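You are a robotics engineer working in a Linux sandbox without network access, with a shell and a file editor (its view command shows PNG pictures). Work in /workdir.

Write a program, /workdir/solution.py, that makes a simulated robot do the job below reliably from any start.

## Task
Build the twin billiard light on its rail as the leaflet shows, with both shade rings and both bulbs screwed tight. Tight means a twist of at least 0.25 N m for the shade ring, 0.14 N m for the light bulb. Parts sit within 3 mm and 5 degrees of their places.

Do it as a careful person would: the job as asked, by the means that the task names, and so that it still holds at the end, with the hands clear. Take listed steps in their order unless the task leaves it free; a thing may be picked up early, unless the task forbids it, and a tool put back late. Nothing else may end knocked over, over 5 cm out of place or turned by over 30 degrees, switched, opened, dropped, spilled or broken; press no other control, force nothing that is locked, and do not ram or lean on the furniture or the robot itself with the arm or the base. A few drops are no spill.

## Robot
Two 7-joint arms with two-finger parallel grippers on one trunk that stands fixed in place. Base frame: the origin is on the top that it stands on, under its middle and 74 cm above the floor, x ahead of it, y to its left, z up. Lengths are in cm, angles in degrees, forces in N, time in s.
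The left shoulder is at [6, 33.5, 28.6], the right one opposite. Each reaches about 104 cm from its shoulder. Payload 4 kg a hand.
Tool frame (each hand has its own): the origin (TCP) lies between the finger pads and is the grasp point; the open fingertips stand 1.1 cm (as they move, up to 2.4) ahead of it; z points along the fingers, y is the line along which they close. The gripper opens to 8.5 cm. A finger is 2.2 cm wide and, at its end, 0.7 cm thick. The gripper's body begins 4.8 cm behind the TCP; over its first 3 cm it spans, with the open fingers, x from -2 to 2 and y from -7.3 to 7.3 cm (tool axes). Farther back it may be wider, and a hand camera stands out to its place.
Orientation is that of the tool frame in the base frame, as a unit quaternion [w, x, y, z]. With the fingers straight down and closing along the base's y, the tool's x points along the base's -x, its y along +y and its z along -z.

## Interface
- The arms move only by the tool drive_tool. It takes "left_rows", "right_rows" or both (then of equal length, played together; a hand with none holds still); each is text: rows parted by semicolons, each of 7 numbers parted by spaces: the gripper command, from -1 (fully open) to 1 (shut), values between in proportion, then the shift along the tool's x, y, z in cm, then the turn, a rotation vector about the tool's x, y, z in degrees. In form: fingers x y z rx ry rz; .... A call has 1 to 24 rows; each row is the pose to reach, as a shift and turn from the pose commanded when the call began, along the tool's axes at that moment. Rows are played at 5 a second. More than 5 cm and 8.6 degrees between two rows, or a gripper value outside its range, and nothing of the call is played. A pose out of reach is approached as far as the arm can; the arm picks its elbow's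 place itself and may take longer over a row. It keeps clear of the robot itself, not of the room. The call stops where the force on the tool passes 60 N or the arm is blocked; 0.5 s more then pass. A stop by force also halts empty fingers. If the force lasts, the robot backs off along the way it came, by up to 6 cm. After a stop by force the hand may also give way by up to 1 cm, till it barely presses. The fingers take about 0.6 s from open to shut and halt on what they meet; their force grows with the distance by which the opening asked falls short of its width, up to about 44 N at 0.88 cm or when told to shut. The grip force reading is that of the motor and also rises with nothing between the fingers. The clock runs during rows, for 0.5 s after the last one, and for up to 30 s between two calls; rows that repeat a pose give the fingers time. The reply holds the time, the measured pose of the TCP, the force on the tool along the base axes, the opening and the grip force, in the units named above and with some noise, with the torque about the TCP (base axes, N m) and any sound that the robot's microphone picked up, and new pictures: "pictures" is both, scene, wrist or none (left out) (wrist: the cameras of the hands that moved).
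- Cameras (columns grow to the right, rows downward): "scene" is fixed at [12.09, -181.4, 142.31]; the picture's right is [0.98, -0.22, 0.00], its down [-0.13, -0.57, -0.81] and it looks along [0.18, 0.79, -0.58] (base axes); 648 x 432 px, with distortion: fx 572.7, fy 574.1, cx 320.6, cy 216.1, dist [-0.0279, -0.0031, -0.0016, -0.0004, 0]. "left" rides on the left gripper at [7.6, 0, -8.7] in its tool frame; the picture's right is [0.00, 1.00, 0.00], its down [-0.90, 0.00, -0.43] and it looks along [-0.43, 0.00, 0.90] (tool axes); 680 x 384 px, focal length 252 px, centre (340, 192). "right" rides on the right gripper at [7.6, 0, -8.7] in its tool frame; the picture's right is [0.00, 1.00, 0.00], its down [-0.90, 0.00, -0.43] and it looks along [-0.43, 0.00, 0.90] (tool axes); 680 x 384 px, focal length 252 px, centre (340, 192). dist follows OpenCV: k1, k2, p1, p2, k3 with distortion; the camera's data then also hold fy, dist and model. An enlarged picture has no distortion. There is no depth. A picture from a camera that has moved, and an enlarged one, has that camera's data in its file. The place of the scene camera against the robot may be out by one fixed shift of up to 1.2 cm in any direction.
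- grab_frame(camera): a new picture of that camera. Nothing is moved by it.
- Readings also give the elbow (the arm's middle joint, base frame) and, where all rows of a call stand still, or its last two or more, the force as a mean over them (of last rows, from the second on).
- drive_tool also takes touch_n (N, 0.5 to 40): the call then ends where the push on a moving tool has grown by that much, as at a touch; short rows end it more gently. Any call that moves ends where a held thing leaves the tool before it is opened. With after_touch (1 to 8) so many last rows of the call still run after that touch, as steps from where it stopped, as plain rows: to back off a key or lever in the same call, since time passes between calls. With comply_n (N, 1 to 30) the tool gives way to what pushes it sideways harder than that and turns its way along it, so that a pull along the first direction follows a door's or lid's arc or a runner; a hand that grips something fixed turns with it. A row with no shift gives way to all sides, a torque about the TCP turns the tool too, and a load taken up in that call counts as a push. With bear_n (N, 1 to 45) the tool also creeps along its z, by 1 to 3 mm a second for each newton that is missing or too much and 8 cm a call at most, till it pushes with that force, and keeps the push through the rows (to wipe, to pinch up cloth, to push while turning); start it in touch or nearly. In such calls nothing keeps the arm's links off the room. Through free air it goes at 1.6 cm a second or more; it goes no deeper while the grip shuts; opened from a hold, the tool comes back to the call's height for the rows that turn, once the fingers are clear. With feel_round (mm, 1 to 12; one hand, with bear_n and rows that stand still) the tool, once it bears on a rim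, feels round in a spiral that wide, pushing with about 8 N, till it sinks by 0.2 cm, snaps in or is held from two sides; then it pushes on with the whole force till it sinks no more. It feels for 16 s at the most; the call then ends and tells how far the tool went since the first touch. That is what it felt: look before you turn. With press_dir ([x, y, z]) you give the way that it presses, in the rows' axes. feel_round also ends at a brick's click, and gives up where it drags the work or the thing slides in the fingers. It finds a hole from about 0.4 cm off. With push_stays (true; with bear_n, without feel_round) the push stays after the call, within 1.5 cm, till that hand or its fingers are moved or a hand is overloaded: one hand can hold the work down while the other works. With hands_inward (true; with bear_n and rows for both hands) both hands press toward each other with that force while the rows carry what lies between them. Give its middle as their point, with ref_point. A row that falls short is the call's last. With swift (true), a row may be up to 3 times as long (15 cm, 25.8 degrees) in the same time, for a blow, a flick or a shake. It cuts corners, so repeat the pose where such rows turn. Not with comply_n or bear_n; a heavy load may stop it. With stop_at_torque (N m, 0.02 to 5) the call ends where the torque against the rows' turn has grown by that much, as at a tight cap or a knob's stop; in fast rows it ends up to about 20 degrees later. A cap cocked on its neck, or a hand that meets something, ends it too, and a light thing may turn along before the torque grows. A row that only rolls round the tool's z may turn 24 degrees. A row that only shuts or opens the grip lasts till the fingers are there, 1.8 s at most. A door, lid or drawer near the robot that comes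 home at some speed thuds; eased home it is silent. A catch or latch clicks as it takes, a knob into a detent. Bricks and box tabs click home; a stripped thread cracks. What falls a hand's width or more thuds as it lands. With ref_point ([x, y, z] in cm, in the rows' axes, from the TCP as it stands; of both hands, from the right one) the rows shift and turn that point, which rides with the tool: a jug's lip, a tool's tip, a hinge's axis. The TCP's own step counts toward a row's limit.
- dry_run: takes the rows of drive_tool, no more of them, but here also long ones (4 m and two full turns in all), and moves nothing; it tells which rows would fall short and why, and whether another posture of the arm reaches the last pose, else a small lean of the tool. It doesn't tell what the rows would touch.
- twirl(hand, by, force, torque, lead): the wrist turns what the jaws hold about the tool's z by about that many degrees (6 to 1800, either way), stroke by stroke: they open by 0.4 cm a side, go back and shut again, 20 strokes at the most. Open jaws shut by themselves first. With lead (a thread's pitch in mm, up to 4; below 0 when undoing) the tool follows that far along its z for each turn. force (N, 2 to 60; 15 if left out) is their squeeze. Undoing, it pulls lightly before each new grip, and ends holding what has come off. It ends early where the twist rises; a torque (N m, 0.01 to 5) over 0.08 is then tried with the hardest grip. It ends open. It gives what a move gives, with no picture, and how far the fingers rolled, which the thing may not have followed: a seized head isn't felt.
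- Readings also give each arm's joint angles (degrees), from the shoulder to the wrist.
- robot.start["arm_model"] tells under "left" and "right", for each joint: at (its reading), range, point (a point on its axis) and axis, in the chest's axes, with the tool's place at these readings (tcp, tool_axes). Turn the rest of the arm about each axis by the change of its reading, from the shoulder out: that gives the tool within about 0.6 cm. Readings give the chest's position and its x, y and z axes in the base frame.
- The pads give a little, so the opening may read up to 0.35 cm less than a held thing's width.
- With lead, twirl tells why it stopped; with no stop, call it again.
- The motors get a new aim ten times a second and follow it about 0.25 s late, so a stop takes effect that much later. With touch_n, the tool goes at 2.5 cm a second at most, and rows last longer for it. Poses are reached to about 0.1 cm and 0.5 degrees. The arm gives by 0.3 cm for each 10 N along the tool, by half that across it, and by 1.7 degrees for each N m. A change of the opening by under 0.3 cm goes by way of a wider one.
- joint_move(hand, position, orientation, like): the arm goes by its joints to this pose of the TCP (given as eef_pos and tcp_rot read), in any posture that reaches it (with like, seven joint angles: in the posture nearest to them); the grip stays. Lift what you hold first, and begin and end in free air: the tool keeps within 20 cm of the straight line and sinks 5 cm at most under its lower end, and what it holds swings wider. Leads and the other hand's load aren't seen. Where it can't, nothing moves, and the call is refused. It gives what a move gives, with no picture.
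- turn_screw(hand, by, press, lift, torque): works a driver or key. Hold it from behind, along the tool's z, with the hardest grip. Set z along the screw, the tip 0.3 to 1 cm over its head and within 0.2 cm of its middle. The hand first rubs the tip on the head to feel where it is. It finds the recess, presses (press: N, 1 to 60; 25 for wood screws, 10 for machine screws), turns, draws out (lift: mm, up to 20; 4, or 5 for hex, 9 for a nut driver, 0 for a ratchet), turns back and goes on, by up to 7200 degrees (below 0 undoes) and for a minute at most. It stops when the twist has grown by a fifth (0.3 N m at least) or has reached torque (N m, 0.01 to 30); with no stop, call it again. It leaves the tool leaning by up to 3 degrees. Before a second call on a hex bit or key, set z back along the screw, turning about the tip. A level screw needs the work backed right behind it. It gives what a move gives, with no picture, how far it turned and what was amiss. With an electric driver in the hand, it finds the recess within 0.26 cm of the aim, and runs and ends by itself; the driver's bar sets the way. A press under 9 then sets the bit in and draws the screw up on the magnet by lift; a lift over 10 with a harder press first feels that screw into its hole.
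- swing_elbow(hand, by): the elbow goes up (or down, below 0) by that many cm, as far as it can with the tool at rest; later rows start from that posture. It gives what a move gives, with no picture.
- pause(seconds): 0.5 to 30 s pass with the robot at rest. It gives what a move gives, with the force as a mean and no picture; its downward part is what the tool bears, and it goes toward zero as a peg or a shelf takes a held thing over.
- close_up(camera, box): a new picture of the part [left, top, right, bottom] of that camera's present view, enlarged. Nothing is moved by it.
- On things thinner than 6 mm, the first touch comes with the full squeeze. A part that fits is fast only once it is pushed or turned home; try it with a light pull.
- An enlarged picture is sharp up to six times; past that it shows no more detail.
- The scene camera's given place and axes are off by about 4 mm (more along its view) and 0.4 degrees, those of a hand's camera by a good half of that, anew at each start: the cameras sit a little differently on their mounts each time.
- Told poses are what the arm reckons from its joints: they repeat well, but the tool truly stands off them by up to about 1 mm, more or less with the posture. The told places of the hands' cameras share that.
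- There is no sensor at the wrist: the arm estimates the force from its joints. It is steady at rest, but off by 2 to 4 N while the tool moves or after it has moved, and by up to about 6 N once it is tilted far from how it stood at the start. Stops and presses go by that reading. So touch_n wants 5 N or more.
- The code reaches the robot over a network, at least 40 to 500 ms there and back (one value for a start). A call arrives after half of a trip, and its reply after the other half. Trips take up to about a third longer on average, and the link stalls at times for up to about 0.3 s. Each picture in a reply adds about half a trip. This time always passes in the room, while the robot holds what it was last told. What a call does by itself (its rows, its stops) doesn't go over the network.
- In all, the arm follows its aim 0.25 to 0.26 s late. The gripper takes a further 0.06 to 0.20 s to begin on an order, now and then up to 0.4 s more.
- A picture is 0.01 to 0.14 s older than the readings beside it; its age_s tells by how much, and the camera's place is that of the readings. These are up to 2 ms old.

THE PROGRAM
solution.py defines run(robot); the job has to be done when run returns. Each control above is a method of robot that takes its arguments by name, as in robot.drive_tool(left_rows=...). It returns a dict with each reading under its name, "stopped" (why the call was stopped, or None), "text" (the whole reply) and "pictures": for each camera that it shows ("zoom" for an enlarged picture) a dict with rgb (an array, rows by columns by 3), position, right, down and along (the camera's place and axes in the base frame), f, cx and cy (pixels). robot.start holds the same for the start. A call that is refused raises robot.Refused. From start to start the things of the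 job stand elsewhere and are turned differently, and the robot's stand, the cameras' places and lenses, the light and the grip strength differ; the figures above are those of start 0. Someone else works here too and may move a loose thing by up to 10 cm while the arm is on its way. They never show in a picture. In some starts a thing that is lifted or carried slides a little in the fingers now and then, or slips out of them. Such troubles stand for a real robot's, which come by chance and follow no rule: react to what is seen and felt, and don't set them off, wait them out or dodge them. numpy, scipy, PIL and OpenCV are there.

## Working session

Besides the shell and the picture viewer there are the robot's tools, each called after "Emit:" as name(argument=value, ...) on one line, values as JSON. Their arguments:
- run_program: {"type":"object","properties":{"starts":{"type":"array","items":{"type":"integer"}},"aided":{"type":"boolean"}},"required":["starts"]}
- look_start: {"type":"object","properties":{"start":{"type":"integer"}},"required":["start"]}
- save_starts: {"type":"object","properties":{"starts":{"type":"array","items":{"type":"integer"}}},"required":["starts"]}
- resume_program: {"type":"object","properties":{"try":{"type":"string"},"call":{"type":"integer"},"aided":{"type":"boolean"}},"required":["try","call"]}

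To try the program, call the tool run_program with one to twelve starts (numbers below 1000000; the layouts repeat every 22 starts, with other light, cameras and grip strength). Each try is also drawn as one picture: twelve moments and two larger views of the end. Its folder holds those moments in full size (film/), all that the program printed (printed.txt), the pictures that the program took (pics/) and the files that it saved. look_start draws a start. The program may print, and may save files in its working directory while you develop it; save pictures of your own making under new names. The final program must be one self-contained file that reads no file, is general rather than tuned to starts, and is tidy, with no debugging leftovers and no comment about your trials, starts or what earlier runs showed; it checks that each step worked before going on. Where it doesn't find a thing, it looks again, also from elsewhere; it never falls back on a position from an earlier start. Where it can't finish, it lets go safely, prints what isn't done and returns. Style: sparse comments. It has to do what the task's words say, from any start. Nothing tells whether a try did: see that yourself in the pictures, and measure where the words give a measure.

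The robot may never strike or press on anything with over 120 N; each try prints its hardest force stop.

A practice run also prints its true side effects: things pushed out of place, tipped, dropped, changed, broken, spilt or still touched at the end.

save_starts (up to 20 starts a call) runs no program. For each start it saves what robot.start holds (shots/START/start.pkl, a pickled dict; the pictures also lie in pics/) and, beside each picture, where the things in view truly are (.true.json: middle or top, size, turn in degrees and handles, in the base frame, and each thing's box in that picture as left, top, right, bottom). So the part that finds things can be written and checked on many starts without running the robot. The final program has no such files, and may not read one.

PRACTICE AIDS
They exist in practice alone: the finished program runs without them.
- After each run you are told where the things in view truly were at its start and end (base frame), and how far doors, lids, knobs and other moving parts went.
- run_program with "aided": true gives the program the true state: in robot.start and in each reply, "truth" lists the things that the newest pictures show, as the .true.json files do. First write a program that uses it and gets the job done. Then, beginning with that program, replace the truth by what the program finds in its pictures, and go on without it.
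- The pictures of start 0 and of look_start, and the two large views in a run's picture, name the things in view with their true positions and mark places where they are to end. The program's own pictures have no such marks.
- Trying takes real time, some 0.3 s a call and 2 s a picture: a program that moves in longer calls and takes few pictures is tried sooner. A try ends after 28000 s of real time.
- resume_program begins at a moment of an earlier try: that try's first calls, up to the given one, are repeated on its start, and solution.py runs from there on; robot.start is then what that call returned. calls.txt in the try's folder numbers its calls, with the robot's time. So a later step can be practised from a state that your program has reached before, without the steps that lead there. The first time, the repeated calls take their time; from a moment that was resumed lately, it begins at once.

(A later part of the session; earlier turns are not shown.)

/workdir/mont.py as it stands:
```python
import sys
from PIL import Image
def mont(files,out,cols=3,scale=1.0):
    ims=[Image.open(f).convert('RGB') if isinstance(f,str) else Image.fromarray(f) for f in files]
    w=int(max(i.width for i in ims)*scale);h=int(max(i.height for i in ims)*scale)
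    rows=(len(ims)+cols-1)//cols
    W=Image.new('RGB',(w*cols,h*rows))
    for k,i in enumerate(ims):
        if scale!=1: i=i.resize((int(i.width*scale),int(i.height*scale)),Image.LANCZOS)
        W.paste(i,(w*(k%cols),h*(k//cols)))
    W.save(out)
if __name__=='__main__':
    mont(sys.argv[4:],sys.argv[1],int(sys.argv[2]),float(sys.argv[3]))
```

Emit:
run_program(starts=[200,201,202,204,205,206,207,208,209,210,211,212])

```text
start 200: the program ran to its end; ended at 1401 s after 551 calls; force stops 0; side effects: none; picture: runs/036_start200/film.png
truly, at the start (base frame, cm): ribbed lamp collar middle [49.1, -17.3, 3.6], turned 135.0 degrees; shade gasket middle [42.8, -23.7, 4.4], turned 135.0 degrees; lamp shade middle [21.6, -20.2, 4.7], turned 135.0 degrees; brass washer middle [36.4, -30.1, 4.3], turned 135.0 degrees; ribbed lamp collar middle [68.2, 1.8, 3.6], turned 135.0 degrees; shade gasket middle [74.6, 8.1, 4.4], turned 135.0 degrees; lamp shade middle [71.1, 29.3, 4.7], turned 135.0 degrees; brass washer middle [81.0, 14.5, 4.3], turned 135.0 degrees; shade ring middle [30.1, -36.4, 2.4], turned 135.0 degrees; light bulb middle [55.9, -10.6, 6.0], turned 135.0 degrees; shade ring middle [87.3, 20.9, 2.4], turned 135.0 degrees; light bulb middle [61.5, -5.0, 6.0], turned 135.0 degrees; billiard light leaflet middle [24.3, 17.2, 13.3], turned 49.0 degrees; light rail middle [46.7, 4.2, 6.2], turned 45.0 degrees; lamp work board middle [50.6, 0.4, 2.3], turned 45.0 degrees
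truly, at the end (base frame, cm): ribbed lamp collar middle [37.9, -4.6, 6.6], turned 150.0 degrees; lamp shade middle [37.9, -4.6, 12.0], turned 133.0 degrees; brass washer middle [37.9, -4.6, 9.3], turned 167.0 degrees; ribbed lamp collar middle [55.6, 13.0, 6.6], turned 121.0 degrees; lamp shade middle [55.6, 13.1, 12.0], turned 131.0 degrees; brass washer middle [55.5, 13.1, 9.3], turned 96.0 degrees; shade ring middle [37.9, -4.6, 10.2], turned 149.0 degrees; light bulb middle [37.9, -4.6, 12.2], turned 150.0 degrees; shade ring middle [55.5, 13.1, 10.2], turned 132.0 degrees; light bulb middle [55.5, 13.1, 12.2], turned 136.0 degrees; teal t-shirt middle [43.8, 67.7, 3.5], its own corners (two of the hem, then the upper outer ends) [[46.4, 73.7, 0.1], [46.1, 66.8, 0.1], [35.6, 61.0, 0.1], [39.4, 68.8, 0.1]], the middle of its top edge [41.2, 68.1, 7.7], 17% lying open
Looking again: the left arm stopped: stopped in row 8 (left hand): the held thing left the tool; the commanded pose is now the measured one
The light is built; both rings and both bulbs are tight.

start 201: the program ran to its end; ended at 1392 s after 550 calls; force stops 0; side effects: none; picture: runs/036_start201/film.png
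truly, at the start (base frame, cm): ribbed lamp collar middle [49.1, -17.3, 3.6], turned 135.0 degrees; shade gasket middle [42.8, -23.7, 4.4], turned 135.0 degrees; lamp shade middle [21.6, -20.2, 4.7], turned 135.0 degrees; brass washer middle [36.4, -30.1, 4.3], turned 135.0 degrees; ribbed lamp collar middle [68.2, 1.8, 3.6], turned 135.0 degrees; shade gasket middle [74.6, 8.1, 4.4], turned 135.0 degrees; lamp shade middle [71.1, 29.3, 4.7], turned 135.0 degrees; brass washer middle [81.0, 14.5, 4.3], turned 135.0 degrees; shade ring middle [30.1, -36.4, 2.4], turned 135.0 degrees; light bulb middle [55.9, -10.6, 6.0], turned 135.0 degrees; shade ring middle [87.3, 20.9, 2.4], turned 135.0 degrees; light bulb middle [61.5, -5.0, 6.0], turned 135.0 degrees; billiard light leaflet middle [34.3, 32.9, 13.3], turned 43.0 degrees; light rail middle [46.7, 4.2, 6.2], turned 45.0 degrees; lamp work board middle [50.6, 0.4, 2.3], turned 45.0 degrees
truly, at the end (base frame, cm): ribbed lamp collar middle [37.9, -4.6, 6.6], turned 150.0 degrees; lamp shade middle [37.9, -4.5, 12.0], turned 132.0 degrees; brass washer middle [37.9, -4.5, 9.3], turned 166.0 degrees; ribbed lamp collar middle [55.6, 13.0, 6.6], turned 120.0 degrees; lamp shade middle [55.6, 13.0, 12.0], turned 135.0 degrees; brass washer middle [55.6, 13.0, 9.3], turned 136.0 degrees; shade ring middle [37.9, -4.6, 10.2], turned 163.0 degrees; light bulb middle [37.9, -4.6, 12.2], turned 135.0 degrees; shade ring middle [55.5, 13.1, 10.2], turned 138.0 degrees; light bulb middle [55.5, 13.1, 12.2], turned 135.0 degrees; billiard light leaflet middle [34.3, 32.9, 13.3], turned 43.0 degrees; teal t-shirt middle [43.8, 67.7, 3.5], its own corners (two of the hem, then the upper outer ends) [[46.4, 73.7, 0.1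], [46.1, 66.8, 0.1], [35.6, 61.0, 0.1], [39.4, 68.8, 0.1]], the middle of its top edge [41.2, 68.1, 7.7], 17% lying open
Looking again: the right arm stopped: stopped in row 7 (right hand): the held thing left the tool; the commanded pose is now the measured one
The light is built; both rings and both bulbs are tight.

start 202: the program ran to its end; ended at 1393 s after 536 calls; force stops 0; side effects: none; picture: runs/036_start202/film.png
truly, at the start (base frame, cm): ribbed lamp collar middle [49.1, -17.3, 3.6], turned 135.0 degrees; shade gasket middle [42.8, -23.7, 4.4], turned 135.0 degrees; lamp shade middle [21.6, -20.2, 4.7], turned 135.0 degrees; brass washer middle [36.4, -30.1, 4.3], turned 135.0 degrees; ribbed lamp collar middle [68.2, 1.8, 3.6], turned 135.0 degrees; shade gasket middle [74.6, 8.1, 4.4], turned 135.0 degrees; lamp shade middle [71.1, 29.3, 4.7], turned 135.0 degrees; brass washer middle [81.0, 14.5, 4.3], turned 135.0 degrees; shade ring middle [30.1, -36.4, 2.4], turned 135.0 degrees; light bulb middle [55.9, -10.6, 6.0], turned 135.0 degrees; shade ring middle [87.3, 20.9, 2.4], turned 135.0 degrees; light bulb middle [61.5, -4.9, 6.0], turned 135.0 degrees; light rail middle [46.7, 4.2, 6.2], turned 45.0 degrees; billiard light leaflet middle [29.0, 28.3, 13.3], turned 41.0 degrees; lamp work board middle [50.6, 0.4, 2.3], turned 45.0 degrees
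truly, at the end (base frame, cm): ribbed lamp collar middle [37.8, -4.5, 6.6], turned 130.0 degrees; lamp shade middle [37.8, -4.5, 12.0], turned 133.0 degrees; brass washer middle [37.8, -4.5, 9.3], turned 167.0 degrees; ribbed lamp collar middle [55.5, 13.1, 6.6], turned 121.0 degrees; lamp shade middle [55.5, 13.1, 12.0], turned 138.0 degrees; brass washer middle [55.5, 13.1, 9.3], turned 133.0 degrees; shade ring middle [37.9, -4.6, 10.2], turned 166.0 degrees; light bulb middle [37.9, -4.6, 12.2], turned 151.0 degrees; shade ring middle [55.5, 13.1, 10.2], turned 87.0 degrees; light bulb middle [55.5, 13.1, 12.2], turned 136.0 degrees; billiard light leaflet middle [29.0, 28.3, 13.3], turned 41.0 degrees; teal t-shirt middle [43.8, 67.7, 3.5], its own corners (two of the hem, then the upper outer ends) [[46.4, 73.7, 0.1], [46.1, 66.8, 0.1], [35.6, 61.0, 0.1], [39.4, 68.8, 0.1]], the middle of its top edge [41.2, 68.1, 7.7], 17% lying open
Looking again: the right arm stopped: stopped in row 8 (right hand): the held thing left the tool; the commanded pose is now the measured one
The light is built; both rings and both bulbs are tight.

start 204: the program ran to its end; ended at 1316 s after 542 calls; force stops 0; side effects: none; picture: runs/036_start204/film.png
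truly, at the start (base frame, cm): ribbed lamp collar middle [49.1, -17.3, 3.6], turned 135.0 degrees; shade gasket middle [42.8, -23.7, 4.4], turned 135.0 degrees; lamp shade middle [21.6, -20.2, 4.7], turned 135.0 degrees; brass washer middle [36.4, -30.1, 4.3], turned 135.0 degrees; ribbed lamp collar middle [68.2, 1.8, 3.6], turned 135.0 degrees; shade gasket middle [74.6, 8.1, 4.4], turned 135.0 degrees; lamp shade middle [71.1, 29.3, 4.7], turned 135.0 degrees; brass washer middle [81.0, 14.5, 4.3], turned 135.0 degrees; shade ring middle [30.1, -36.4, 2.4], turned 135.0 degrees; light bulb middle [55.9, -10.6, 6.0], turned 135.0 degrees; shade ring middle [87.3, 20.9, 2.4], turned 135.0 degrees; light bulb middle [61.5, -5.0, 6.0], turned 135.0 degrees; light rail middle [46.7, 4.2, 6.2], turned 45.0 degrees; billiard light leaflet middle [24.9, 24.8, 13.3], turned 46.0 degrees; lamp work board middle [50.6, 0.4, 2.3], turned 45.0 degrees
truly, at the end (base frame, cm): ribbed lamp collar middle [37.9, -4.6, 6.6], turned 150.0 degrees; lamp shade middle [37.9, -4.6, 12.0], turned 132.0 degrees; brass washer middle [37.9, -4.6, 9.3], turned 168.0 degrees; ribbed lamp collar middle [55.6, 13.1, 6.6], turned 120.0 degrees; lamp shade middle [55.5, 13.0, 12.0], turned 137.0 degrees; brass washer middle [55.6, 13.0, 9.3], turned 133.0 degrees; shade ring middle [37.9, -4.6, 10.2], turned 164.0 degrees; light bulb middle [37.9, -4.6, 12.2], turned 151.0 degrees; shade ring middle [55.5, 13.1, 10.2], turned 135.0 degrees; light bulb middle [55.5, 13.1, 12.2], turned 137.0 degrees; billiard light leaflet middle [24.9, 24.8, 13.3], turned 46.0 degrees; teal t-shirt middle [43.8, 67.7, 3.5], its own corners (two of the hem, then the upper outer ends) [[46.4, 73.7, 0.1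], [46.1, 66.8, 0.1], [35.6, 61.0, 0.1], [39.4, 68.8, 0.1]], the middle of its top edge [41.2, 68.1, 7.7], 17% lying open
Looking again: the right arm stopped: stopped in row 6 (right hand): the held thing left the tool; the commanded pose is now the measured one
The light is built; both rings and both bulbs are tight.

start 205: the program ran to its end; ended at 1262 s after 520 calls; force stops 0; side effects: none; picture: runs/036_start205/film.png
truly, at the start (base frame, cm): ribbed lamp collar middle [49.1, -17.3, 3.6], turned 135.0 degrees; shade gasket middle [42.8, -23.7, 4.4], turned 135.0 degrees; lamp shade middle [21.6, -20.2, 4.7], turned 135.0 degrees; brass washer middle [36.4, -30.1, 4.3], turned 135.0 degrees; ribbed lamp collar middle [68.2, 1.8, 3.6], turned 135.0 degrees; shade gasket middle [74.6, 8.1, 4.4], turned 135.0 degrees; lamp shade middle [71.1, 29.3, 4.7], turned 135.0 degrees; brass washer middle [81.0, 14.5, 4.3], turned 135.0 degrees; shade ring middle [30.1, -36.4, 2.4], turned 135.0 degrees; light bulb middle [55.9, -10.6, 6.0], turned 135.0 degrees; shade ring middle [87.3, 20.9, 2.4], turned 135.0 degrees; light bulb middle [61.5, -5.0, 6.0], turned 135.0 degrees; billiard light leaflet middle [22.8, 22.9, 13.3], turned 45.0 degrees; light rail middle [46.7, 4.2, 6.2], turned 45.0 degrees; lamp work board middle [50.6, 0.4, 2.3], turned 45.0 degrees
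truly, at the end (base frame, cm): ribbed lamp collar middle [37.9, -4.6, 6.6], turned 150.0 degrees; lamp shade middle [37.8, -4.6, 12.0], turned 132.0 degrees; brass washer middle [37.8, -4.6, 9.3], turned 167.0 degrees; ribbed lamp collar middle [55.5, 13.1, 6.6], turned 120.0 degrees; lamp shade middle [55.6, 13.1, 12.0], turned 137.0 degrees; brass washer middle [55.5, 13.1, 9.3], turned 134.0 degrees; shade ring middle [37.8, -4.6, 10.2], turned 152.0 degrees; light bulb middle [37.8, -4.6, 12.2], turned 137.0 degrees; shade ring middle [55.5, 13.1, 10.2], turned 94.0 degrees; light bulb middle [55.5, 13.1, 12.2], turned 138.0 degrees; teal t-shirt middle [43.8, 67.7, 3.5], its own corners (two of the hem, then the upper outer ends) [[46.4, 73.7, 0.1], [46.1, 66.8, 0.1], [35.6, 61.0, 0.1], [39.4, 68.8, 0.1]], the middle of its top edge [41.2, 68.1, 7.7], 17% lying open; billiard light leaflet middle [22.8, 22.9, 13.3], turned 45.0 degrees
The light is built; both rings and both bulbs are tight.

start 206: the program ran to its end; ended at 1212 s after 513 calls; force stops 0; side effects: none; picture: runs/036_start206/film.png
truly, at the start (base frame, cm): ribbed lamp collar middle [49.1, -17.3, 3.6], turned 135.0 degrees; shade gasket middle [42.8, -23.7, 4.4], turned 135.0 degrees; lamp shade middle [21.6, -20.2, 4.7], turned 135.0 degrees; brass washer middle [36.4, -30.1, 4.3], turned 135.0 degrees; ribbed lamp collar middle [68.2, 1.8, 3.6], turned 135.0 degrees; shade gasket middle [74.6, 8.1, 4.4], turned 135.0 degrees; lamp shade middle [71.1, 29.3, 4.7], turned 135.0 degrees; brass washer middle [81.0, 14.5, 4.3], turned 135.0 degrees; shade ring middle [30.1, -36.4, 2.4], turned 135.0 degrees; light bulb middle [55.9, -10.6, 6.0], turned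 135.0 degrees; shade ring middle [87.3, 20.9, 2.4], turned 135.0 degrees; light bulb middle [61.5, -5.0, 6.0], turned 135.0 degrees; light rail middle [46.7, 4.2, 6.2], turned 45.0 degrees; billiard light leaflet middle [25.0, 22.5, 13.3], turned 34.0 degrees; lamp work board middle [50.6, 0.4, 2.3], turned 45.0 degrees
truly, at the end (base frame, cm): ribbed lamp collar middle [37.8, -4.6, 6.6], turned 149.0 degrees; lamp shade middle [37.9, -4.6, 12.0], turned 132.0 degrees; brass washer middle [37.9, -4.6, 9.3], turned 168.0 degrees; ribbed lamp collar middle [55.6, 13.1, 6.6], turned 120.0 degrees; lamp shade middle [55.5, 13.1, 12.0], turned 135.0 degrees; brass washer middle [55.5, 13.1, 9.3], turned 136.0 degrees; shade ring middle [37.8, -4.6, 10.2], turned 153.0 degrees; light bulb middle [37.8, -4.6, 12.2], turned 151.0 degrees; shade ring middle [55.5, 13.1, 10.2], turned 137.0 degrees; light bulb middle [55.5, 13.1, 12.2], turned 136.0 degrees; billiard light leaflet middle [25.0, 22.5, 13.3], turned 34.0 degrees; teal t-shirt middle [43.8, 67.7, 3.5], its own corners (two of the hem, then the upper outer ends) [[46.4, 73.7, 0.1], [46.1, 66.8, 0.1], [35.6, 61.0, 0.1], [39.4, 68.8, 0.1]], the middle of its top edge [41.2, 68.1, 7.7], 17% lying open
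The light is built; both rings and both bulbs are tight.

start 207: the program ran to its end; ended at 1409 s after 540 calls; force stops 0; side effects: none; picture: runs/036_start207/film.png
truly, at the start (base frame, cm): ribbed lamp collar middle [49.1, -17.3, 3.6], turned 135.0 degrees; shade gasket middle [42.8, -23.7, 4.4], turned 135.0 degrees; lamp shade middle [21.6, -20.2, 4.7], turned 135.0 degrees; brass washer middle [36.4, -30.1, 4.3], turned 135.0 degrees; ribbed lamp collar middle [68.2, 1.8, 3.6], turned 135.0 degrees; shade gasket middle [74.6, 8.1, 4.4], turned 135.0 degrees; lamp shade middle [71.1, 29.3, 4.7], turned 135.0 degrees; brass washer middle [81.0, 14.5, 4.3], turned 135.0 degrees; shade ring middle [30.1, -36.4, 2.4], turned 135.0 degrees; light bulb middle [55.9, -10.6, 6.0], turned 135.0 degrees; shade ring middle [87.3, 20.9, 2.4], turned 135.0 degrees; light bulb middle [61.5, -5.0, 6.0], turned 135.0 degrees; billiard light leaflet middle [30.7, 28.6, 13.3], turned 56.0 degrees; light rail middle [46.7, 4.2, 6.2], turned 45.0 degrees; lamp work board middle [50.6, 0.4, 2.3], turned 45.0 degrees
truly, at the end (base frame, cm): ribbed lamp collar middle [37.8, -4.5, 6.6], turned 148.0 degrees; lamp shade middle [37.8, -4.5, 12.0], turned 132.0 degrees; brass washer middle [37.8, -4.5, 9.3], turned 168.0 degrees; ribbed lamp collar middle [55.5, 13.1, 6.6], turned 120.0 degrees; lamp shade middle [55.5, 13.1, 12.0], turned 136.0 degrees; brass washer middle [55.5, 13.0, 9.3], turned 134.0 degrees; shade ring middle [37.8, -4.6, 10.2], turned 165.0 degrees; light bulb middle [37.8, -4.6, 12.2], turned 136.0 degrees; shade ring middle [55.5, 13.1, 10.2], turned 91.0 degrees; light bulb middle [55.5, 13.1, 12.2], turned 136.0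 degrees; billiard light leaflet middle [30.7, 28.6, 13.3], turned 56.0 degrees; teal t-shirt middle [43.8, 67.7, 3.5], its own corners (two of the hem, then the upper outer ends) [[46.4, 73.7, 0.1], [46.1, 66.8, 0.1], [35.6, 61.0, 0.1], [39.4, 68.8, 0.1]], the middle of its top edge [41.2, 68.1, 7.7], 17% lying open
Looking again: the collar isn't where it was
The light is built; both rings and both bulbs are tight.

start 208: the program ran to its end; ended at 1276 s after 522 calls; force stops 0; side effects: none; picture: runs/036_start208/film.png
truly, at the start (base frame, cm): ribbed lamp collar middle [49.1, -17.3, 3.6], turned 135.0 degrees; shade gasket middle [42.8, -23.7, 4.4], turned 135.0 degrees; lamp shade middle [21.6, -20.2, 4.7], turned 135.0 degrees; brass washer middle [36.4, -30.1, 4.3], turned 135.0 degrees; ribbed lamp collar middle [68.2, 1.8, 3.6], turned 135.0 degrees; shade gasket middle [74.6, 8.1, 4.4], turned 135.0 degrees; lamp shade middle [71.1, 29.3, 4.7], turned 135.0 degrees; brass washer middle [81.0, 14.5, 4.3], turned 135.0 degrees; shade ring middle [30.1, -36.4, 2.4], turned 135.0 degrees; light bulb middle [55.9, -10.6, 6.0], turned 135.0 degrees; shade ring middle [87.3, 20.9, 2.4], turned 135.0 degrees; light bulb middle [61.5, -5.0, 6.0], turned 135.0 degrees; teal t-shirt middle [43.8, 67.7, 3.5], its own corners (two of the hem, then the upper outer ends) [[46.4, 73.7, 0.1], [46.1, 66.8, 0.1], [35.6, 61.0, 0.1], [39.4, 68.8, 0.1]], the middle of its top edge [41.2, 68.1, 7.7], 17% lying open; lamp work board middle [50.6, 0.4, 2.3], turned 45.0 degrees; light rail middle [46.7, 4.2, 6.2], turned 45.0 degrees
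truly, at the end (base frame, cm): ribbed lamp collar middle [37.8, -4.5, 6.6], turned 135.0 degrees; lamp shade middle [37.9, -4.5, 12.0], turned 132.0 degrees; brass washer middle [37.9, -4.5, 9.3], turned 152.0 degrees; ribbed lamp collar middle [55.6, 13.1, 6.6], turned 120.0 degrees; lamp shade middle [55.6, 13.0, 12.0], turned 137.0 degrees; brass washer middle [55.6, 13.0, 9.3], turned 137.0 degrees; shade ring middle [37.8, -4.6, 10.2], turned 145.0 degrees; light bulb middle [37.8, -4.6, 12.2], turned 152.0 degrees; shade ring middle [55.5, 13.1, 10.2], turned 93.0 degrees; light bulb middle [55.5, 13.1, 12.2], turned 136.0 degrees; billiard light leaflet middle [31.4, 25.9, 13.3], turned 48.0 degrees; teal t-shirt middle [43.8, 67.7, 3.5], its own corners (two of the hem, then the upper outer ends) [[46.4, 73.7, 0.1], [46.1, 66.8, 0.1], [35.6, 61.0, 0.1], [39.4, 68.8, 0.1]], the middle of its top edge [41.2, 68.1, 7.7], 17% lying open
The light is built; both rings and both bulbs are tight.

start 209: the program ran to its end; ended at 1223 s after 507 calls; force stops 0; side effects: none; picture: runs/036_start209/film.png
truly, at the start (base frame, cm): ribbed lamp collar middle [49.1, -17.3, 3.6], turned 135.0 degrees; shade gasket middle [42.8, -23.7, 4.4], turned 135.0 degrees; lamp shade middle [21.6, -20.2, 4.7], turned 135.0 degrees; brass washer middle [36.4, -30.1, 4.3], turned 135.0 degrees; ribbed lamp collar middle [68.2, 1.8, 3.6], turned 135.0 degrees; shade gasket middle [74.6, 8.1, 4.4], turned 135.0 degrees; lamp shade middle [71.1, 29.3, 4.7], turned 135.0 degrees; brass washer middle [81.0, 14.5, 4.3], turned 135.0 degrees; shade ring middle [30.1, -36.4, 2.4], turned 135.0 degrees; light bulb middle [55.9, -10.6, 6.0], turned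 135.0 degrees; shade ring middle [87.3, 20.9, 2.4], turned 135.0 degrees; light bulb middle [61.5, -4.9, 6.0], turned 135.0 degrees; billiard light leaflet middle [32.1, 29.2, 13.3], turned 32.0 degrees; light rail middle [46.7, 4.2, 6.2], turned 45.0 degrees; lamp work board middle [50.6, 0.4, 2.3], turned 45.0 degrees
truly, at the end (base frame, cm): ribbed lamp collar middle [37.8, -4.6, 6.6], turned 150.0 degrees; lamp shade middle [37.9, -4.5, 12.0], turned 132.0 degrees; brass washer middle [37.8, -4.5, 9.3], turned 166.0 degrees; ribbed lamp collar middle [55.6, 13.1, 6.6], turned 120.0 degrees; lamp shade middle [55.6, 13.2, 12.0], turned 135.0 degrees; brass washer middle [55.6, 13.1, 9.3], turned 133.0 degrees; shade ring middle [37.8, -4.6, 10.2], turned 147.0 degrees; light bulb middle [37.8, -4.6, 12.2], turned 152.0 degrees; shade ring middle [55.5, 13.1, 10.2], turned 86.0 degrees; light bulb middle [55.5, 13.1, 12.2], turned 136.0 degrees; billiard light leaflet middle [32.1, 29.2, 13.3], turned 32.0 degrees; teal t-shirt middle [43.8, 67.7, 3.5], its own corners (two of the hem, then the upper outer ends) [[46.4, 73.7, 0.1], [46.1, 66.8, 0.1], [35.6, 61.0, 0.1], [39.4, 68.8, 0.1]], the middle of its top edge [41.2, 68.1, 7.7], 17% lying open
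The light is built; both rings and both bulbs are tight.

start 210: the program ran to its end; ended at 1373 s after 546 calls; force stops 0; side effects: none; picture: runs/036_start210/film.png
truly, at the start (base frame, cm): ribbed lamp collar middle [49.1, -17.3, 3.6], turned 135.0 degrees; shade gasket middle [42.8, -23.7, 4.4], turned 135.0 degrees; lamp shade middle [21.6, -20.2, 4.7], turned 135.0 degrees; brass washer middle [36.4, -30.1, 4.3], turned 135.0 degrees; ribbed lamp collar middle [68.2, 1.8, 3.6], turned 135.0 degrees; shade gasket middle [74.6, 8.1, 4.4], turned 135.0 degrees; lamp shade middle [71.1, 29.3, 4.7], turned 135.0 degrees; brass washer middle [81.0, 14.5, 4.3], turned 135.0 degrees; shade ring middle [30.1, -36.4, 2.4], turned 135.0 degrees; light bulb middle [55.9, -10.6, 6.0], turned 135.0 degrees; shade ring middle [87.3, 20.9, 2.4], turned 135.0 degrees; light bulb middle [61.5, -4.9, 6.0], turned 135.0 degrees; light rail middle [46.7, 4.2, 6.2], turned 45.0 degrees; billiard light leaflet middle [23.2, 21.1, 13.3], turned 48.0 degrees; lamp work board middle [50.6, 0.4, 2.3], turned 45.0 degrees
truly, at the end (base frame, cm): ribbed lamp collar middle [37.9, -4.6, 6.6], turned 146.0 degrees; lamp shade middle [37.9, -4.6, 12.0], turned 132.0 degrees; brass washer middle [37.9, -4.6, 9.3], turned 168.0 degrees; ribbed lamp collar middle [55.6, 13.0, 6.6], turned 120.0 degrees; lamp shade middle [55.5, 13.1, 12.0], turned 134.0 degrees; brass washer middle [55.5, 13.1, 9.3], turned 103.0 degrees; shade ring middle [37.8, -4.6, 10.2], turned 175.0 degrees; light bulb middle [37.8, -4.6, 12.2], turned 152.0 degrees; shade ring middle [55.5, 13.1, 10.2], turned 121.0 degrees; light bulb middle [55.5, 13.1, 12.2], turned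 137.0 degrees; teal t-shirt middle [43.8, 67.7, 3.5], its own corners (two of the hem, then the upper outer ends) [[46.4, 73.7, 0.1], [46.1, 66.8, 0.1], [35.6, 61.0, 0.1], [39.4, 68.8, 0.1]], the middle of its top edge [41.2, 68.1, 7.7], 17% lying open; billiard light leaflet middle [23.2, 21.1, 13.3], turned 48.0 degrees
The light is built; both rings and both bulbs are tight.

start 211: the program ran to its end; ended at 1213 s after 503 calls; force stops 0; side effects: none; picture: runs/036_start211/film.png
truly, at the start (base frame, cm): ribbed lamp collar middle [49.1, -17.3, 3.6], turned 135.0 degrees; shade gasket middle [42.8, -23.7, 4.4], turned 135.0 degrees; lamp shade middle [21.6, -20.2, 4.7], turned 135.0 degrees; brass washer middle [36.4, -30.1, 4.3], turned 135.0 degrees; ribbed lamp collar middle [68.2, 1.8, 3.6], turned 135.0 degrees; shade gasket middle [74.6, 8.1, 4.4], turned 135.0 degrees; lamp shade middle [71.1, 29.3, 4.7], turned 135.0 degrees; brass washer middle [81.0, 14.5, 4.3], turned 135.0 degrees; shade ring middle [30.1, -36.4, 2.4], turned 135.0 degrees; light bulb middle [55.9, -10.6, 6.0], turned 135.0 degrees; shade ring middle [87.3, 20.9, 2.4], turned 135.0 degrees; light bulb middle [61.5, -4.9, 6.0], turned 135.0 degrees; billiard light leaflet middle [24.8, 21.8, 13.3], turned 31.0 degrees; light rail middle [46.7, 4.2, 6.2], turned 45.0 degrees; lamp work board middle [50.6, 0.4, 2.3], turned 45.0 degrees
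truly, at the end (base frame, cm): ribbed lamp collar middle [37.8, -4.6, 6.6], turned 150.0 degrees; lamp shade middle [37.9, -4.6, 12.0], turned 132.0 degrees; brass washer middle [37.9, -4.5, 9.3], turned 168.0 degrees; ribbed lamp collar middle [55.6, 13.1, 6.6], turned 119.0 degrees; lamp shade middle [55.5, 13.0, 12.0], turned 136.0 degrees; brass washer middle [55.5, 13.1, 9.3], turned 134.0 degrees; shade ring middle [37.8, -4.6, 10.2], turned 164.0 degrees; light bulb middle [37.8, -4.6, 12.2], turned 136.0 degrees; shade ring middle [55.5, 13.1, 10.2], turned 85.0 degrees; light bulb middle [55.5, 13.1, 12.2], turned 136.0 degrees; billiard light leaflet middle [24.8, 21.8, 13.3], turned 31.0 degrees; teal t-shirt middle [43.8, 67.7, 3.5], its own corners (two of the hem, then the upper outer ends) [[46.4, 73.7, 0.1], [46.1, 66.8, 0.1], [35.6, 61.0, 0.1], [39.4, 68.8, 0.1]], the middle of its top edge [41.2, 68.1, 7.7], 17% lying open
The light is built; both rings and both bulbs are tight.

start 212: the program ran to its end; ended at 1263 s after 509 calls; force stops 0; side effects: none; picture: runs/036_start212/film.png
truly, at the start (base frame, cm): ribbed lamp collar middle [49.1, -17.3, 3.6], turned 135.0 degrees; shade gasket middle [42.8, -23.7, 4.4], turned 135.0 degrees; lamp shade middle [21.6, -20.2, 4.7], turned 135.0 degrees; brass washer middle [36.4, -30.1, 4.3], turned 135.0 degrees; ribbed lamp collar middle [68.2, 1.8, 3.6], turned 135.0 degrees; shade gasket middle [74.6, 8.1, 4.4], turned 135.0 degrees; lamp shade middle [71.1, 29.3, 4.7], turned 135.0 degrees; brass washer middle [81.0, 14.5, 4.3], turned 135.0 degrees; shade ring middle [30.1, -36.4, 2.4], turned 135.0 degrees; light bulb middle [55.9, -10.6, 6.0], turned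 135.0 degrees; shade ring middle [87.3, 20.9, 2.4], turned 135.0 degrees; light bulb middle [61.5, -5.0, 6.0], turned 135.0 degrees; teal t-shirt middle [43.8, 67.7, 3.5], its own corners (two of the hem, then the upper outer ends) [[46.4, 73.7, 0.1], [46.1, 66.8, 0.1], [35.6, 61.0, 0.1], [39.4, 68.8, 0.1]], the middle of its top edge [41.2, 68.1, 7.7], 17% lying open; lamp work board middle [50.6, 0.4, 2.3], turned 45.0 degrees
truly, at the end (base frame, cm): ribbed lamp collar middle [37.9, -4.6, 6.6], turned 149.0 degrees; lamp shade middle [37.9, -4.6, 12.0], turned 133.0 degrees; brass washer middle [37.9, -4.6, 9.3], turned 152.0 degrees; ribbed lamp collar middle [55.6, 13.1, 6.6], turned 120.0 degrees; lamp shade middle [55.5, 13.0, 12.0], turned 136.0 degrees; brass washer middle [55.5, 13.1, 9.3], turned 133.0 degrees; shade ring middle [37.8, -4.6, 10.2], turned 150.0 degrees; light bulb middle [37.8, -4.6, 12.2], turned 137.0 degrees; shade ring middle [55.5, 13.1, 10.2], turned 121.0 degrees; light bulb middle [55.5, 13.1, 12.2], turned 136.0 degrees; billiard light leaflet middle [30.4, 23.9, 13.3], turned 46.0 degrees
The light is built; both rings and both bulbs are tight.
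```

```bash
cd /workdir; ls runs/036_start200; ls runs/036_start200/pics | wc -l; for s in 200 201 202 204; do grep -n -i 'left the tool\|stopp' runs/036_start$s/calls.txt | head -3; done; sed -n 100,125p runs/036_start200/calls.txt
```

```text
calls.txt
film
film.png
pics
printed.txt
solution.py
326
100 205.3 s close_up
101 208.1 s drive_tool
102 209.2 s drive_tool
103 210.4 s drive_tool
104 210.7 s close_up
105 213.2 s drive_tool
106 218.8 s drive_tool
107 220.2 s drive_tool
108 221.9 s drive_tool
109 223.0 s drive_tool
110 224.3 s drive_tool
111 224.6 s close_up
112 225.2 s close_up
113 229.6 s drive_tool
114 229.9 s grab_frame
115 230.3 s close_up
116 233.8 s drive_tool
117 234.1 s close_up
118 236.5 s drive_tool
119 236.7 s close_up
120 238.2 s drive_tool
121 239.4 s drive_tool
122 240.5 s drive_tool
123 242.2 s drive_tool
124 243.9 s drive_tool
125 245.9 s drive_tool
```

View /workdir/runs/036_start200/film.png

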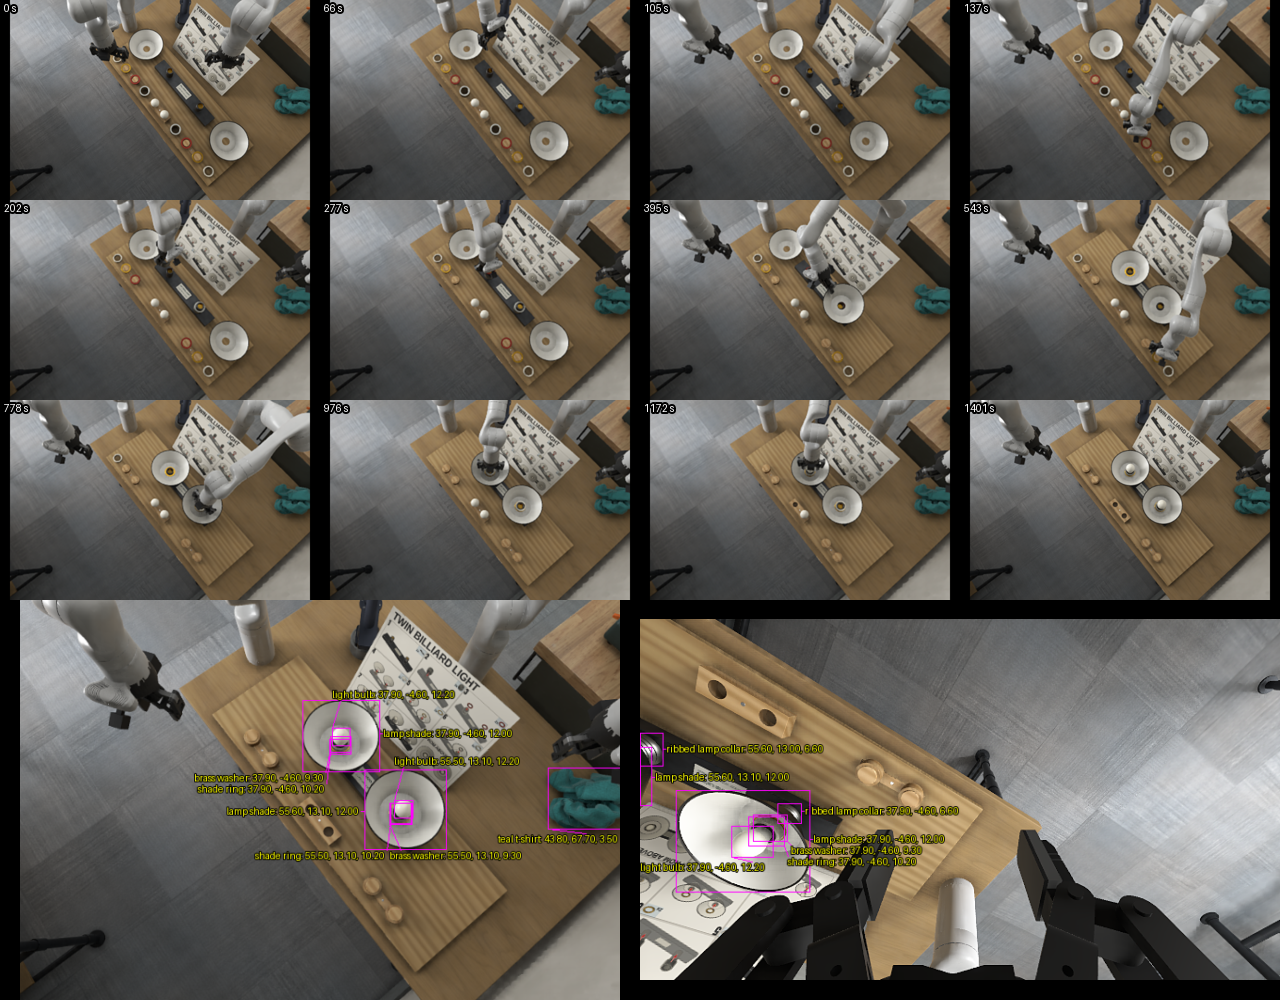

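```bash
cd /workdir && for r in runs/02[0-27]_start* runs/03[01]_start*; do [ -f $r/log.txt ] || continue; grep -q FORCED $r/log.txt && continue; grep -H -A12 'STOP.*left the tool' $r/log.txt | grep -E 'STOP|search' | sed 's/  */ /g; s/runs.//; s/.log.txt//; s/q \[.*STOP stopped in//; s/the held.*//; s/\[(.*)\]//' | cut -c1-150; done
python - <<'E'
import re
for s in (200,201,202,204):
    L=[l.split() for l in open(f'/workdir/runs/036_start{s}/calls.txt')]
    L=[(int(l[0]),float(l[1]),l[3]) for l in L if l and l[0].isdigit()]
    g=[n for n,t,k in L if k=='grab_frame' and n>50]
    print(s,[(n,[t for m,t,k in L if m==n][0]) for i,n in enumerate(g[:-3]) if g[i+3]-n<=10])
E
```

```text
020_start8: 56 t108 drive r [ 37.03 -20.76 15.79]  row 11 (right hand): 
020_start8: 109 t206 drive l [74.58 8.11 7.16]  row 2 (left hand): 
022_start1: 327 t546 drive l [80.6 14.62 8.91]  row 3 (left hand): 
022_start1-search washer [80.99 14.53 0. ]  TRUE [80.9 14.6 4.3] tilt 0
027_start20: 143 t230 drive r [36.38 -9.38 15.75]  row 11 (right hand): 
027_start20-socket in search [ 0.01 -0.01 -0. ] 0.71
027_start20-socket in search [ 0.06 0.02 -0. ] 0.64
027_start20-search gasket [34.62 -7.74 0. ]  TRUE [34. -7.5 6.9] tilt 45
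030_start104: 91 t172 drive r [ 43.28 -13.16 13.45]  row 9 (right hand): 
030_start104-search collar [ 43.3 -13.14 0. ]  
031_start22: 139 t232 drive r [ 44.52 -16.14 10.21]  row 5 (right hand): 
031_start22-search gasket [ 43.22 -14.13 0. ]  TRUE [ 41.4 -16.7 2. ] tilt 0
031_start23: 117 t210 drive r [ 42.85 -23.52 7.46]  row 1 (right hand): 
031_start23-search gasket [ 42.85 -23.56 0. ]  TRUE [ 43. -24.5 4.3] tilt 19
031_start25: 337 t492 drive l [80.65 14.69 8.92]  row 1 (left hand): 
031_start25-search washer [80.99 14.65 0. ]  TRUE [81. 14.7 4.3] tilt 0
031_start26: 126 t250 drive r [ 42.86 -23.68 6.82]  row 1 (right hand): 
031_start33: 117 t264 drive r [ 43.9 -12.26 8.47]  row 4 (right hand): 
031_start33-search collar [ 43.89 -12.29 0. ]  ERR [-0.21 -0.19 -0. ] tilt 0/0
200 [(325, 562.7)]
201 [(146, 270.3)]
202 [(97, 202.6), (290, 542.8)]
204 [(126, 230.0)]
```

```bash
cd /workdir && cat dev/show.py; sed -n 305,330p runs/036_start200/calls.txt | tr '\n' ';'; ls runs/036_start200/pics | sed -n 195,215p | tr '\n' ' '; ./lg 031_start25 'left the tool' 8 2
```

```text
import sys; sys.path.insert(0,'/workdir')
from data import *; from mont import mont
# show.py run:call:count ...
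ims=[]
for a in sys.argv[1:]:
    r,c,k=a.split(':'); N=[n for n in notes(r) if n.get('file') and n['n']>=int(c)][:int(k)]
    print(r,[(n['n'],n['by']) for n in N]); ims+=[n['file'] for n in N]
mont(ims,'/tmp/m.png',3,0.62)
305 520.5 s drive_tool;306 521.8 s drive_tool;307 522.1 s close_up;308 522.6 s close_up;309 534.9 s drive_tool;310 540.1 s drive_tool;311 540.4 s close_up;312 543.3 s drive_tool;313 543.6 s close_up;314 545.8 s drive_tool;315 546.1 s close_up;316 547.6 s drive_tool;317 548.8 s drive_tool;318 550.0 s drive_tool;319 551.9 s drive_tool;320 553.2 s drive_tool;321 553.5 s close_up;322 556.8 s drive_tool;323 558.8 s drive_tool;324 562.5 s drive_tool;325 562.7 s grab_frame;326 565.6 s drive_tool;327 565.8 s grab_frame;328 571.0 s drive_tool;329 572.8 s swing_elbow;330 573.1 s grab_frame;337_zoom.json 337_zoom.png 346_zoom.json 346_zoom.png 347_zoom.json 347_zoom.png 350_zoom.json 350_zoom.png 353_zoom.json 353_zoom.png 355_zoom.json 355_zoom.png 361_zoom.json 361_zoom.png 365_left.json 365_left.png 367_left.json 367_left.png 371_left.json 371_left.png 373_left.json confirm washer [0. 0.01 0.02] 0.95 1.0 ERR [0.04 0.08 -0.02] tilt 0/0
 331 t486 l [80.64 14.59 6.06] q [18 63 11 51 -14 47 9] F [-1 -1 0] g 6.88 0.1 
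 332 t487 l [80.52 14.7 5.95] q [18 63 11 52 -14 46 8] F [-1 -1 1] g 6.88 0.0 
 333 t488 l [80.64 14.7 5.84] q [18 63 11 51 -14 47 9] F [-1 -1 1] g 6.88 0.1 
 334 t490 l [80.64 14.7 5.91] q [18 63 11 51 -14 47 9] F [-1 0 0] g 5.78 38.8 ('washer', (81.0, 14.6, 4.3), 1)
 335 t491 l [80.66 14.74 8.95] q [18 61 13 50 -15 50 9] F [-2 -1 0] g 5.51 1.9 ('washer', (81.0, 14.6, 5.2), 3) IN [-0.94 0.04 3.65]
 336 close ('washer', (81.0, 14.7, 4.3), 0)
held washer [0.04 0.09 -0.01] 0.92 0.4 slid [0.04 0.09 -0. ] 0.92 1.3 -0.007 TRUE [81. 14.7 4.3] tilt 0
 337 t492 l [80.65 14.69 8.92] q [18 61 13 50 -15 50 9] F [0 0 1] g 0.0 28.7 STOP row 1 (left hand): the held thing left the tool
TROUBLE the left arm stopped: row 1 (left hand): the held thing left the tool
 338 t494 l [80.69 14.7 11.95] q [18 59 13 48 -15 54 8] F [-1 0 0] g 0.0 28.7 
```

```bash
cd /workdir && python - <<'E'
import glob,os
from mont import mont
def P(s,lo,k): return [f for f in sorted(glob.glob(f'runs/036_start{s}/pics/*.png')) if int(os.path.basename(f).split('_')[0])>=lo][:k]
ims=P(200,321,3)+P(201,140,3)+P(202,90,3)+P(204,120,3); print(ims)
mont(ims,'/tmp/m.png',3,0.62)
E
```

```text
['runs/036_start200/pics/325_zoom.png', 'runs/036_start200/pics/327_zoom.png', 'runs/036_start200/pics/328_right.png', 'runs/036_start201/pics/141_zoom.png', 'runs/036_start201/pics/143_zoom.png', 'runs/036_start201/pics/155_right.png', 'runs/036_start202/pics/098_zoom.png', 'runs/036_start202/pics/099_zoom.png', 'runs/036_start202/pics/103_zoom.png', 'runs/036_start204/pics/122_zoom.png', 'runs/036_start204/pics/132_zoom.png', 'runs/036_start204/pics/133_zoom.png']
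```

View /tmp/m.png

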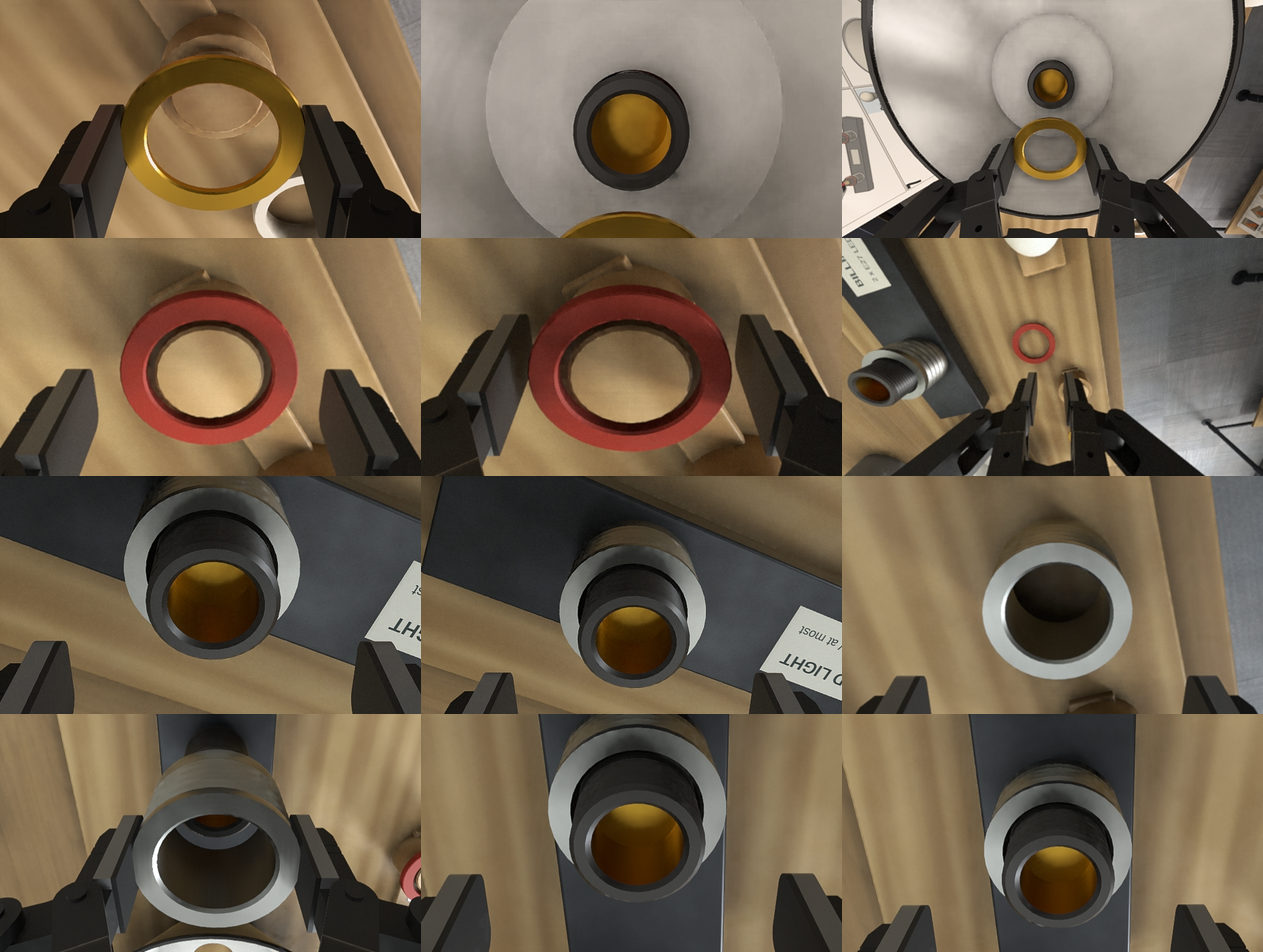

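```bash
cd /workdir && cat > dev/drops.py <<'E'
import glob,os,sys; sys.path.insert(0,'/workdir')
from mont import mont
ims=[]
for r in sys.argv[1:]:
    F=sorted(glob.glob(f'/workdir/runs/{r}/pics/*.png'),key=lambda f:int(os.path.basename(f).split('_')[0]))
    for i in range(20,len(F)-4):
        if all('zoom' not in f for f in F[i:i+4]) and 'zoom' in F[i-1]:
            ims+=[F[i],F[i+2],F[i+4]]; print(r,F[i][-14:]); break
mont(ims,'/tmp/m.png',3,0.55)
E
python dev/drops.py 036_start200 036_start201 036_start202 036_start204
```

```text
036_start200 s/250_left.png
036_start201 /174_right.png
036_start202 /119_right.png
036_start204 /151_right.png
```

View /tmp/m.png

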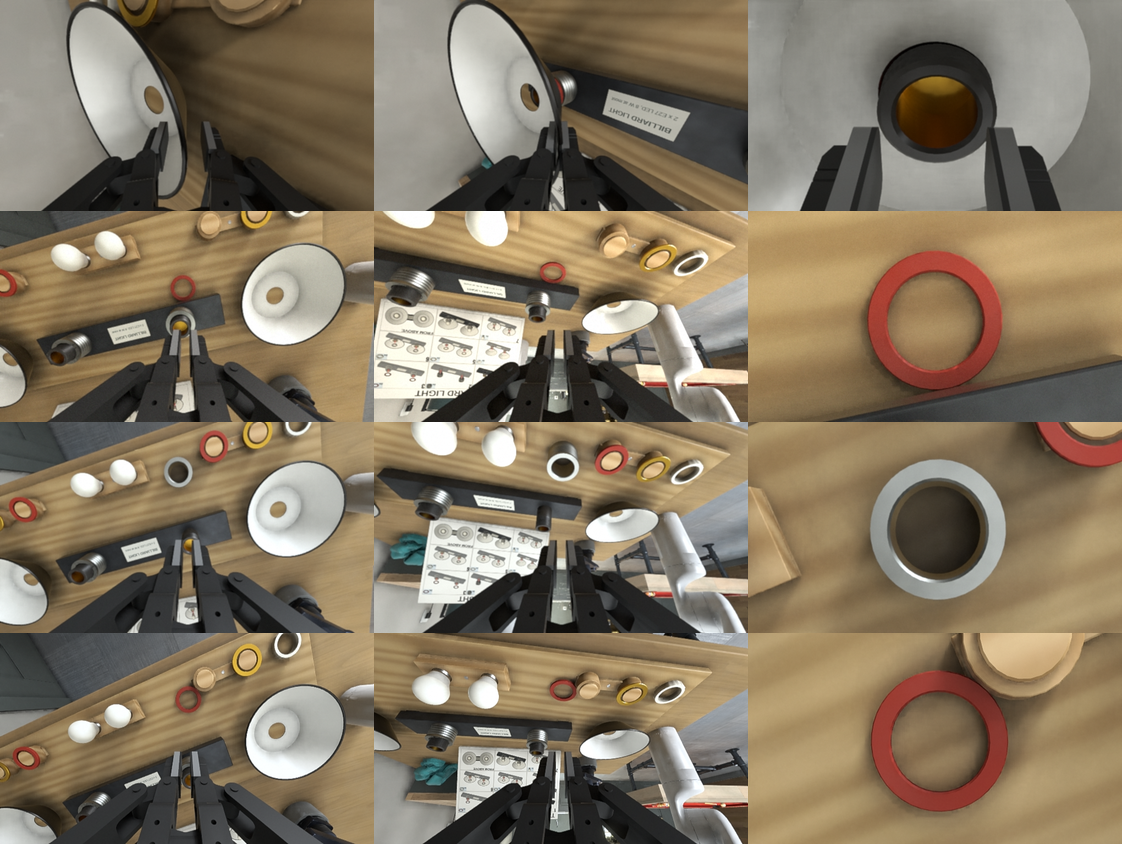

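```bash
cd /workdir; python - <<'E'
import glob,os
from mont import mont
def P(s,lo,k): return [f for f in sorted(glob.glob(f'runs/036_start{s}/pics/*.png')) if int(os.path.basename(f).split('_')[0])>=lo][:k]
ims=P(200,361,6); print(ims)
mont(ims,'/tmp/m.png',3,0.55)
E
```

```text
['runs/036_start200/pics/361_zoom.png', 'runs/036_start200/pics/365_left.png', 'runs/036_start200/pics/367_left.png', 'runs/036_start200/pics/371_left.png', 'runs/036_start200/pics/373_left.png', 'runs/036_start200/pics/375_zoom.png']
```

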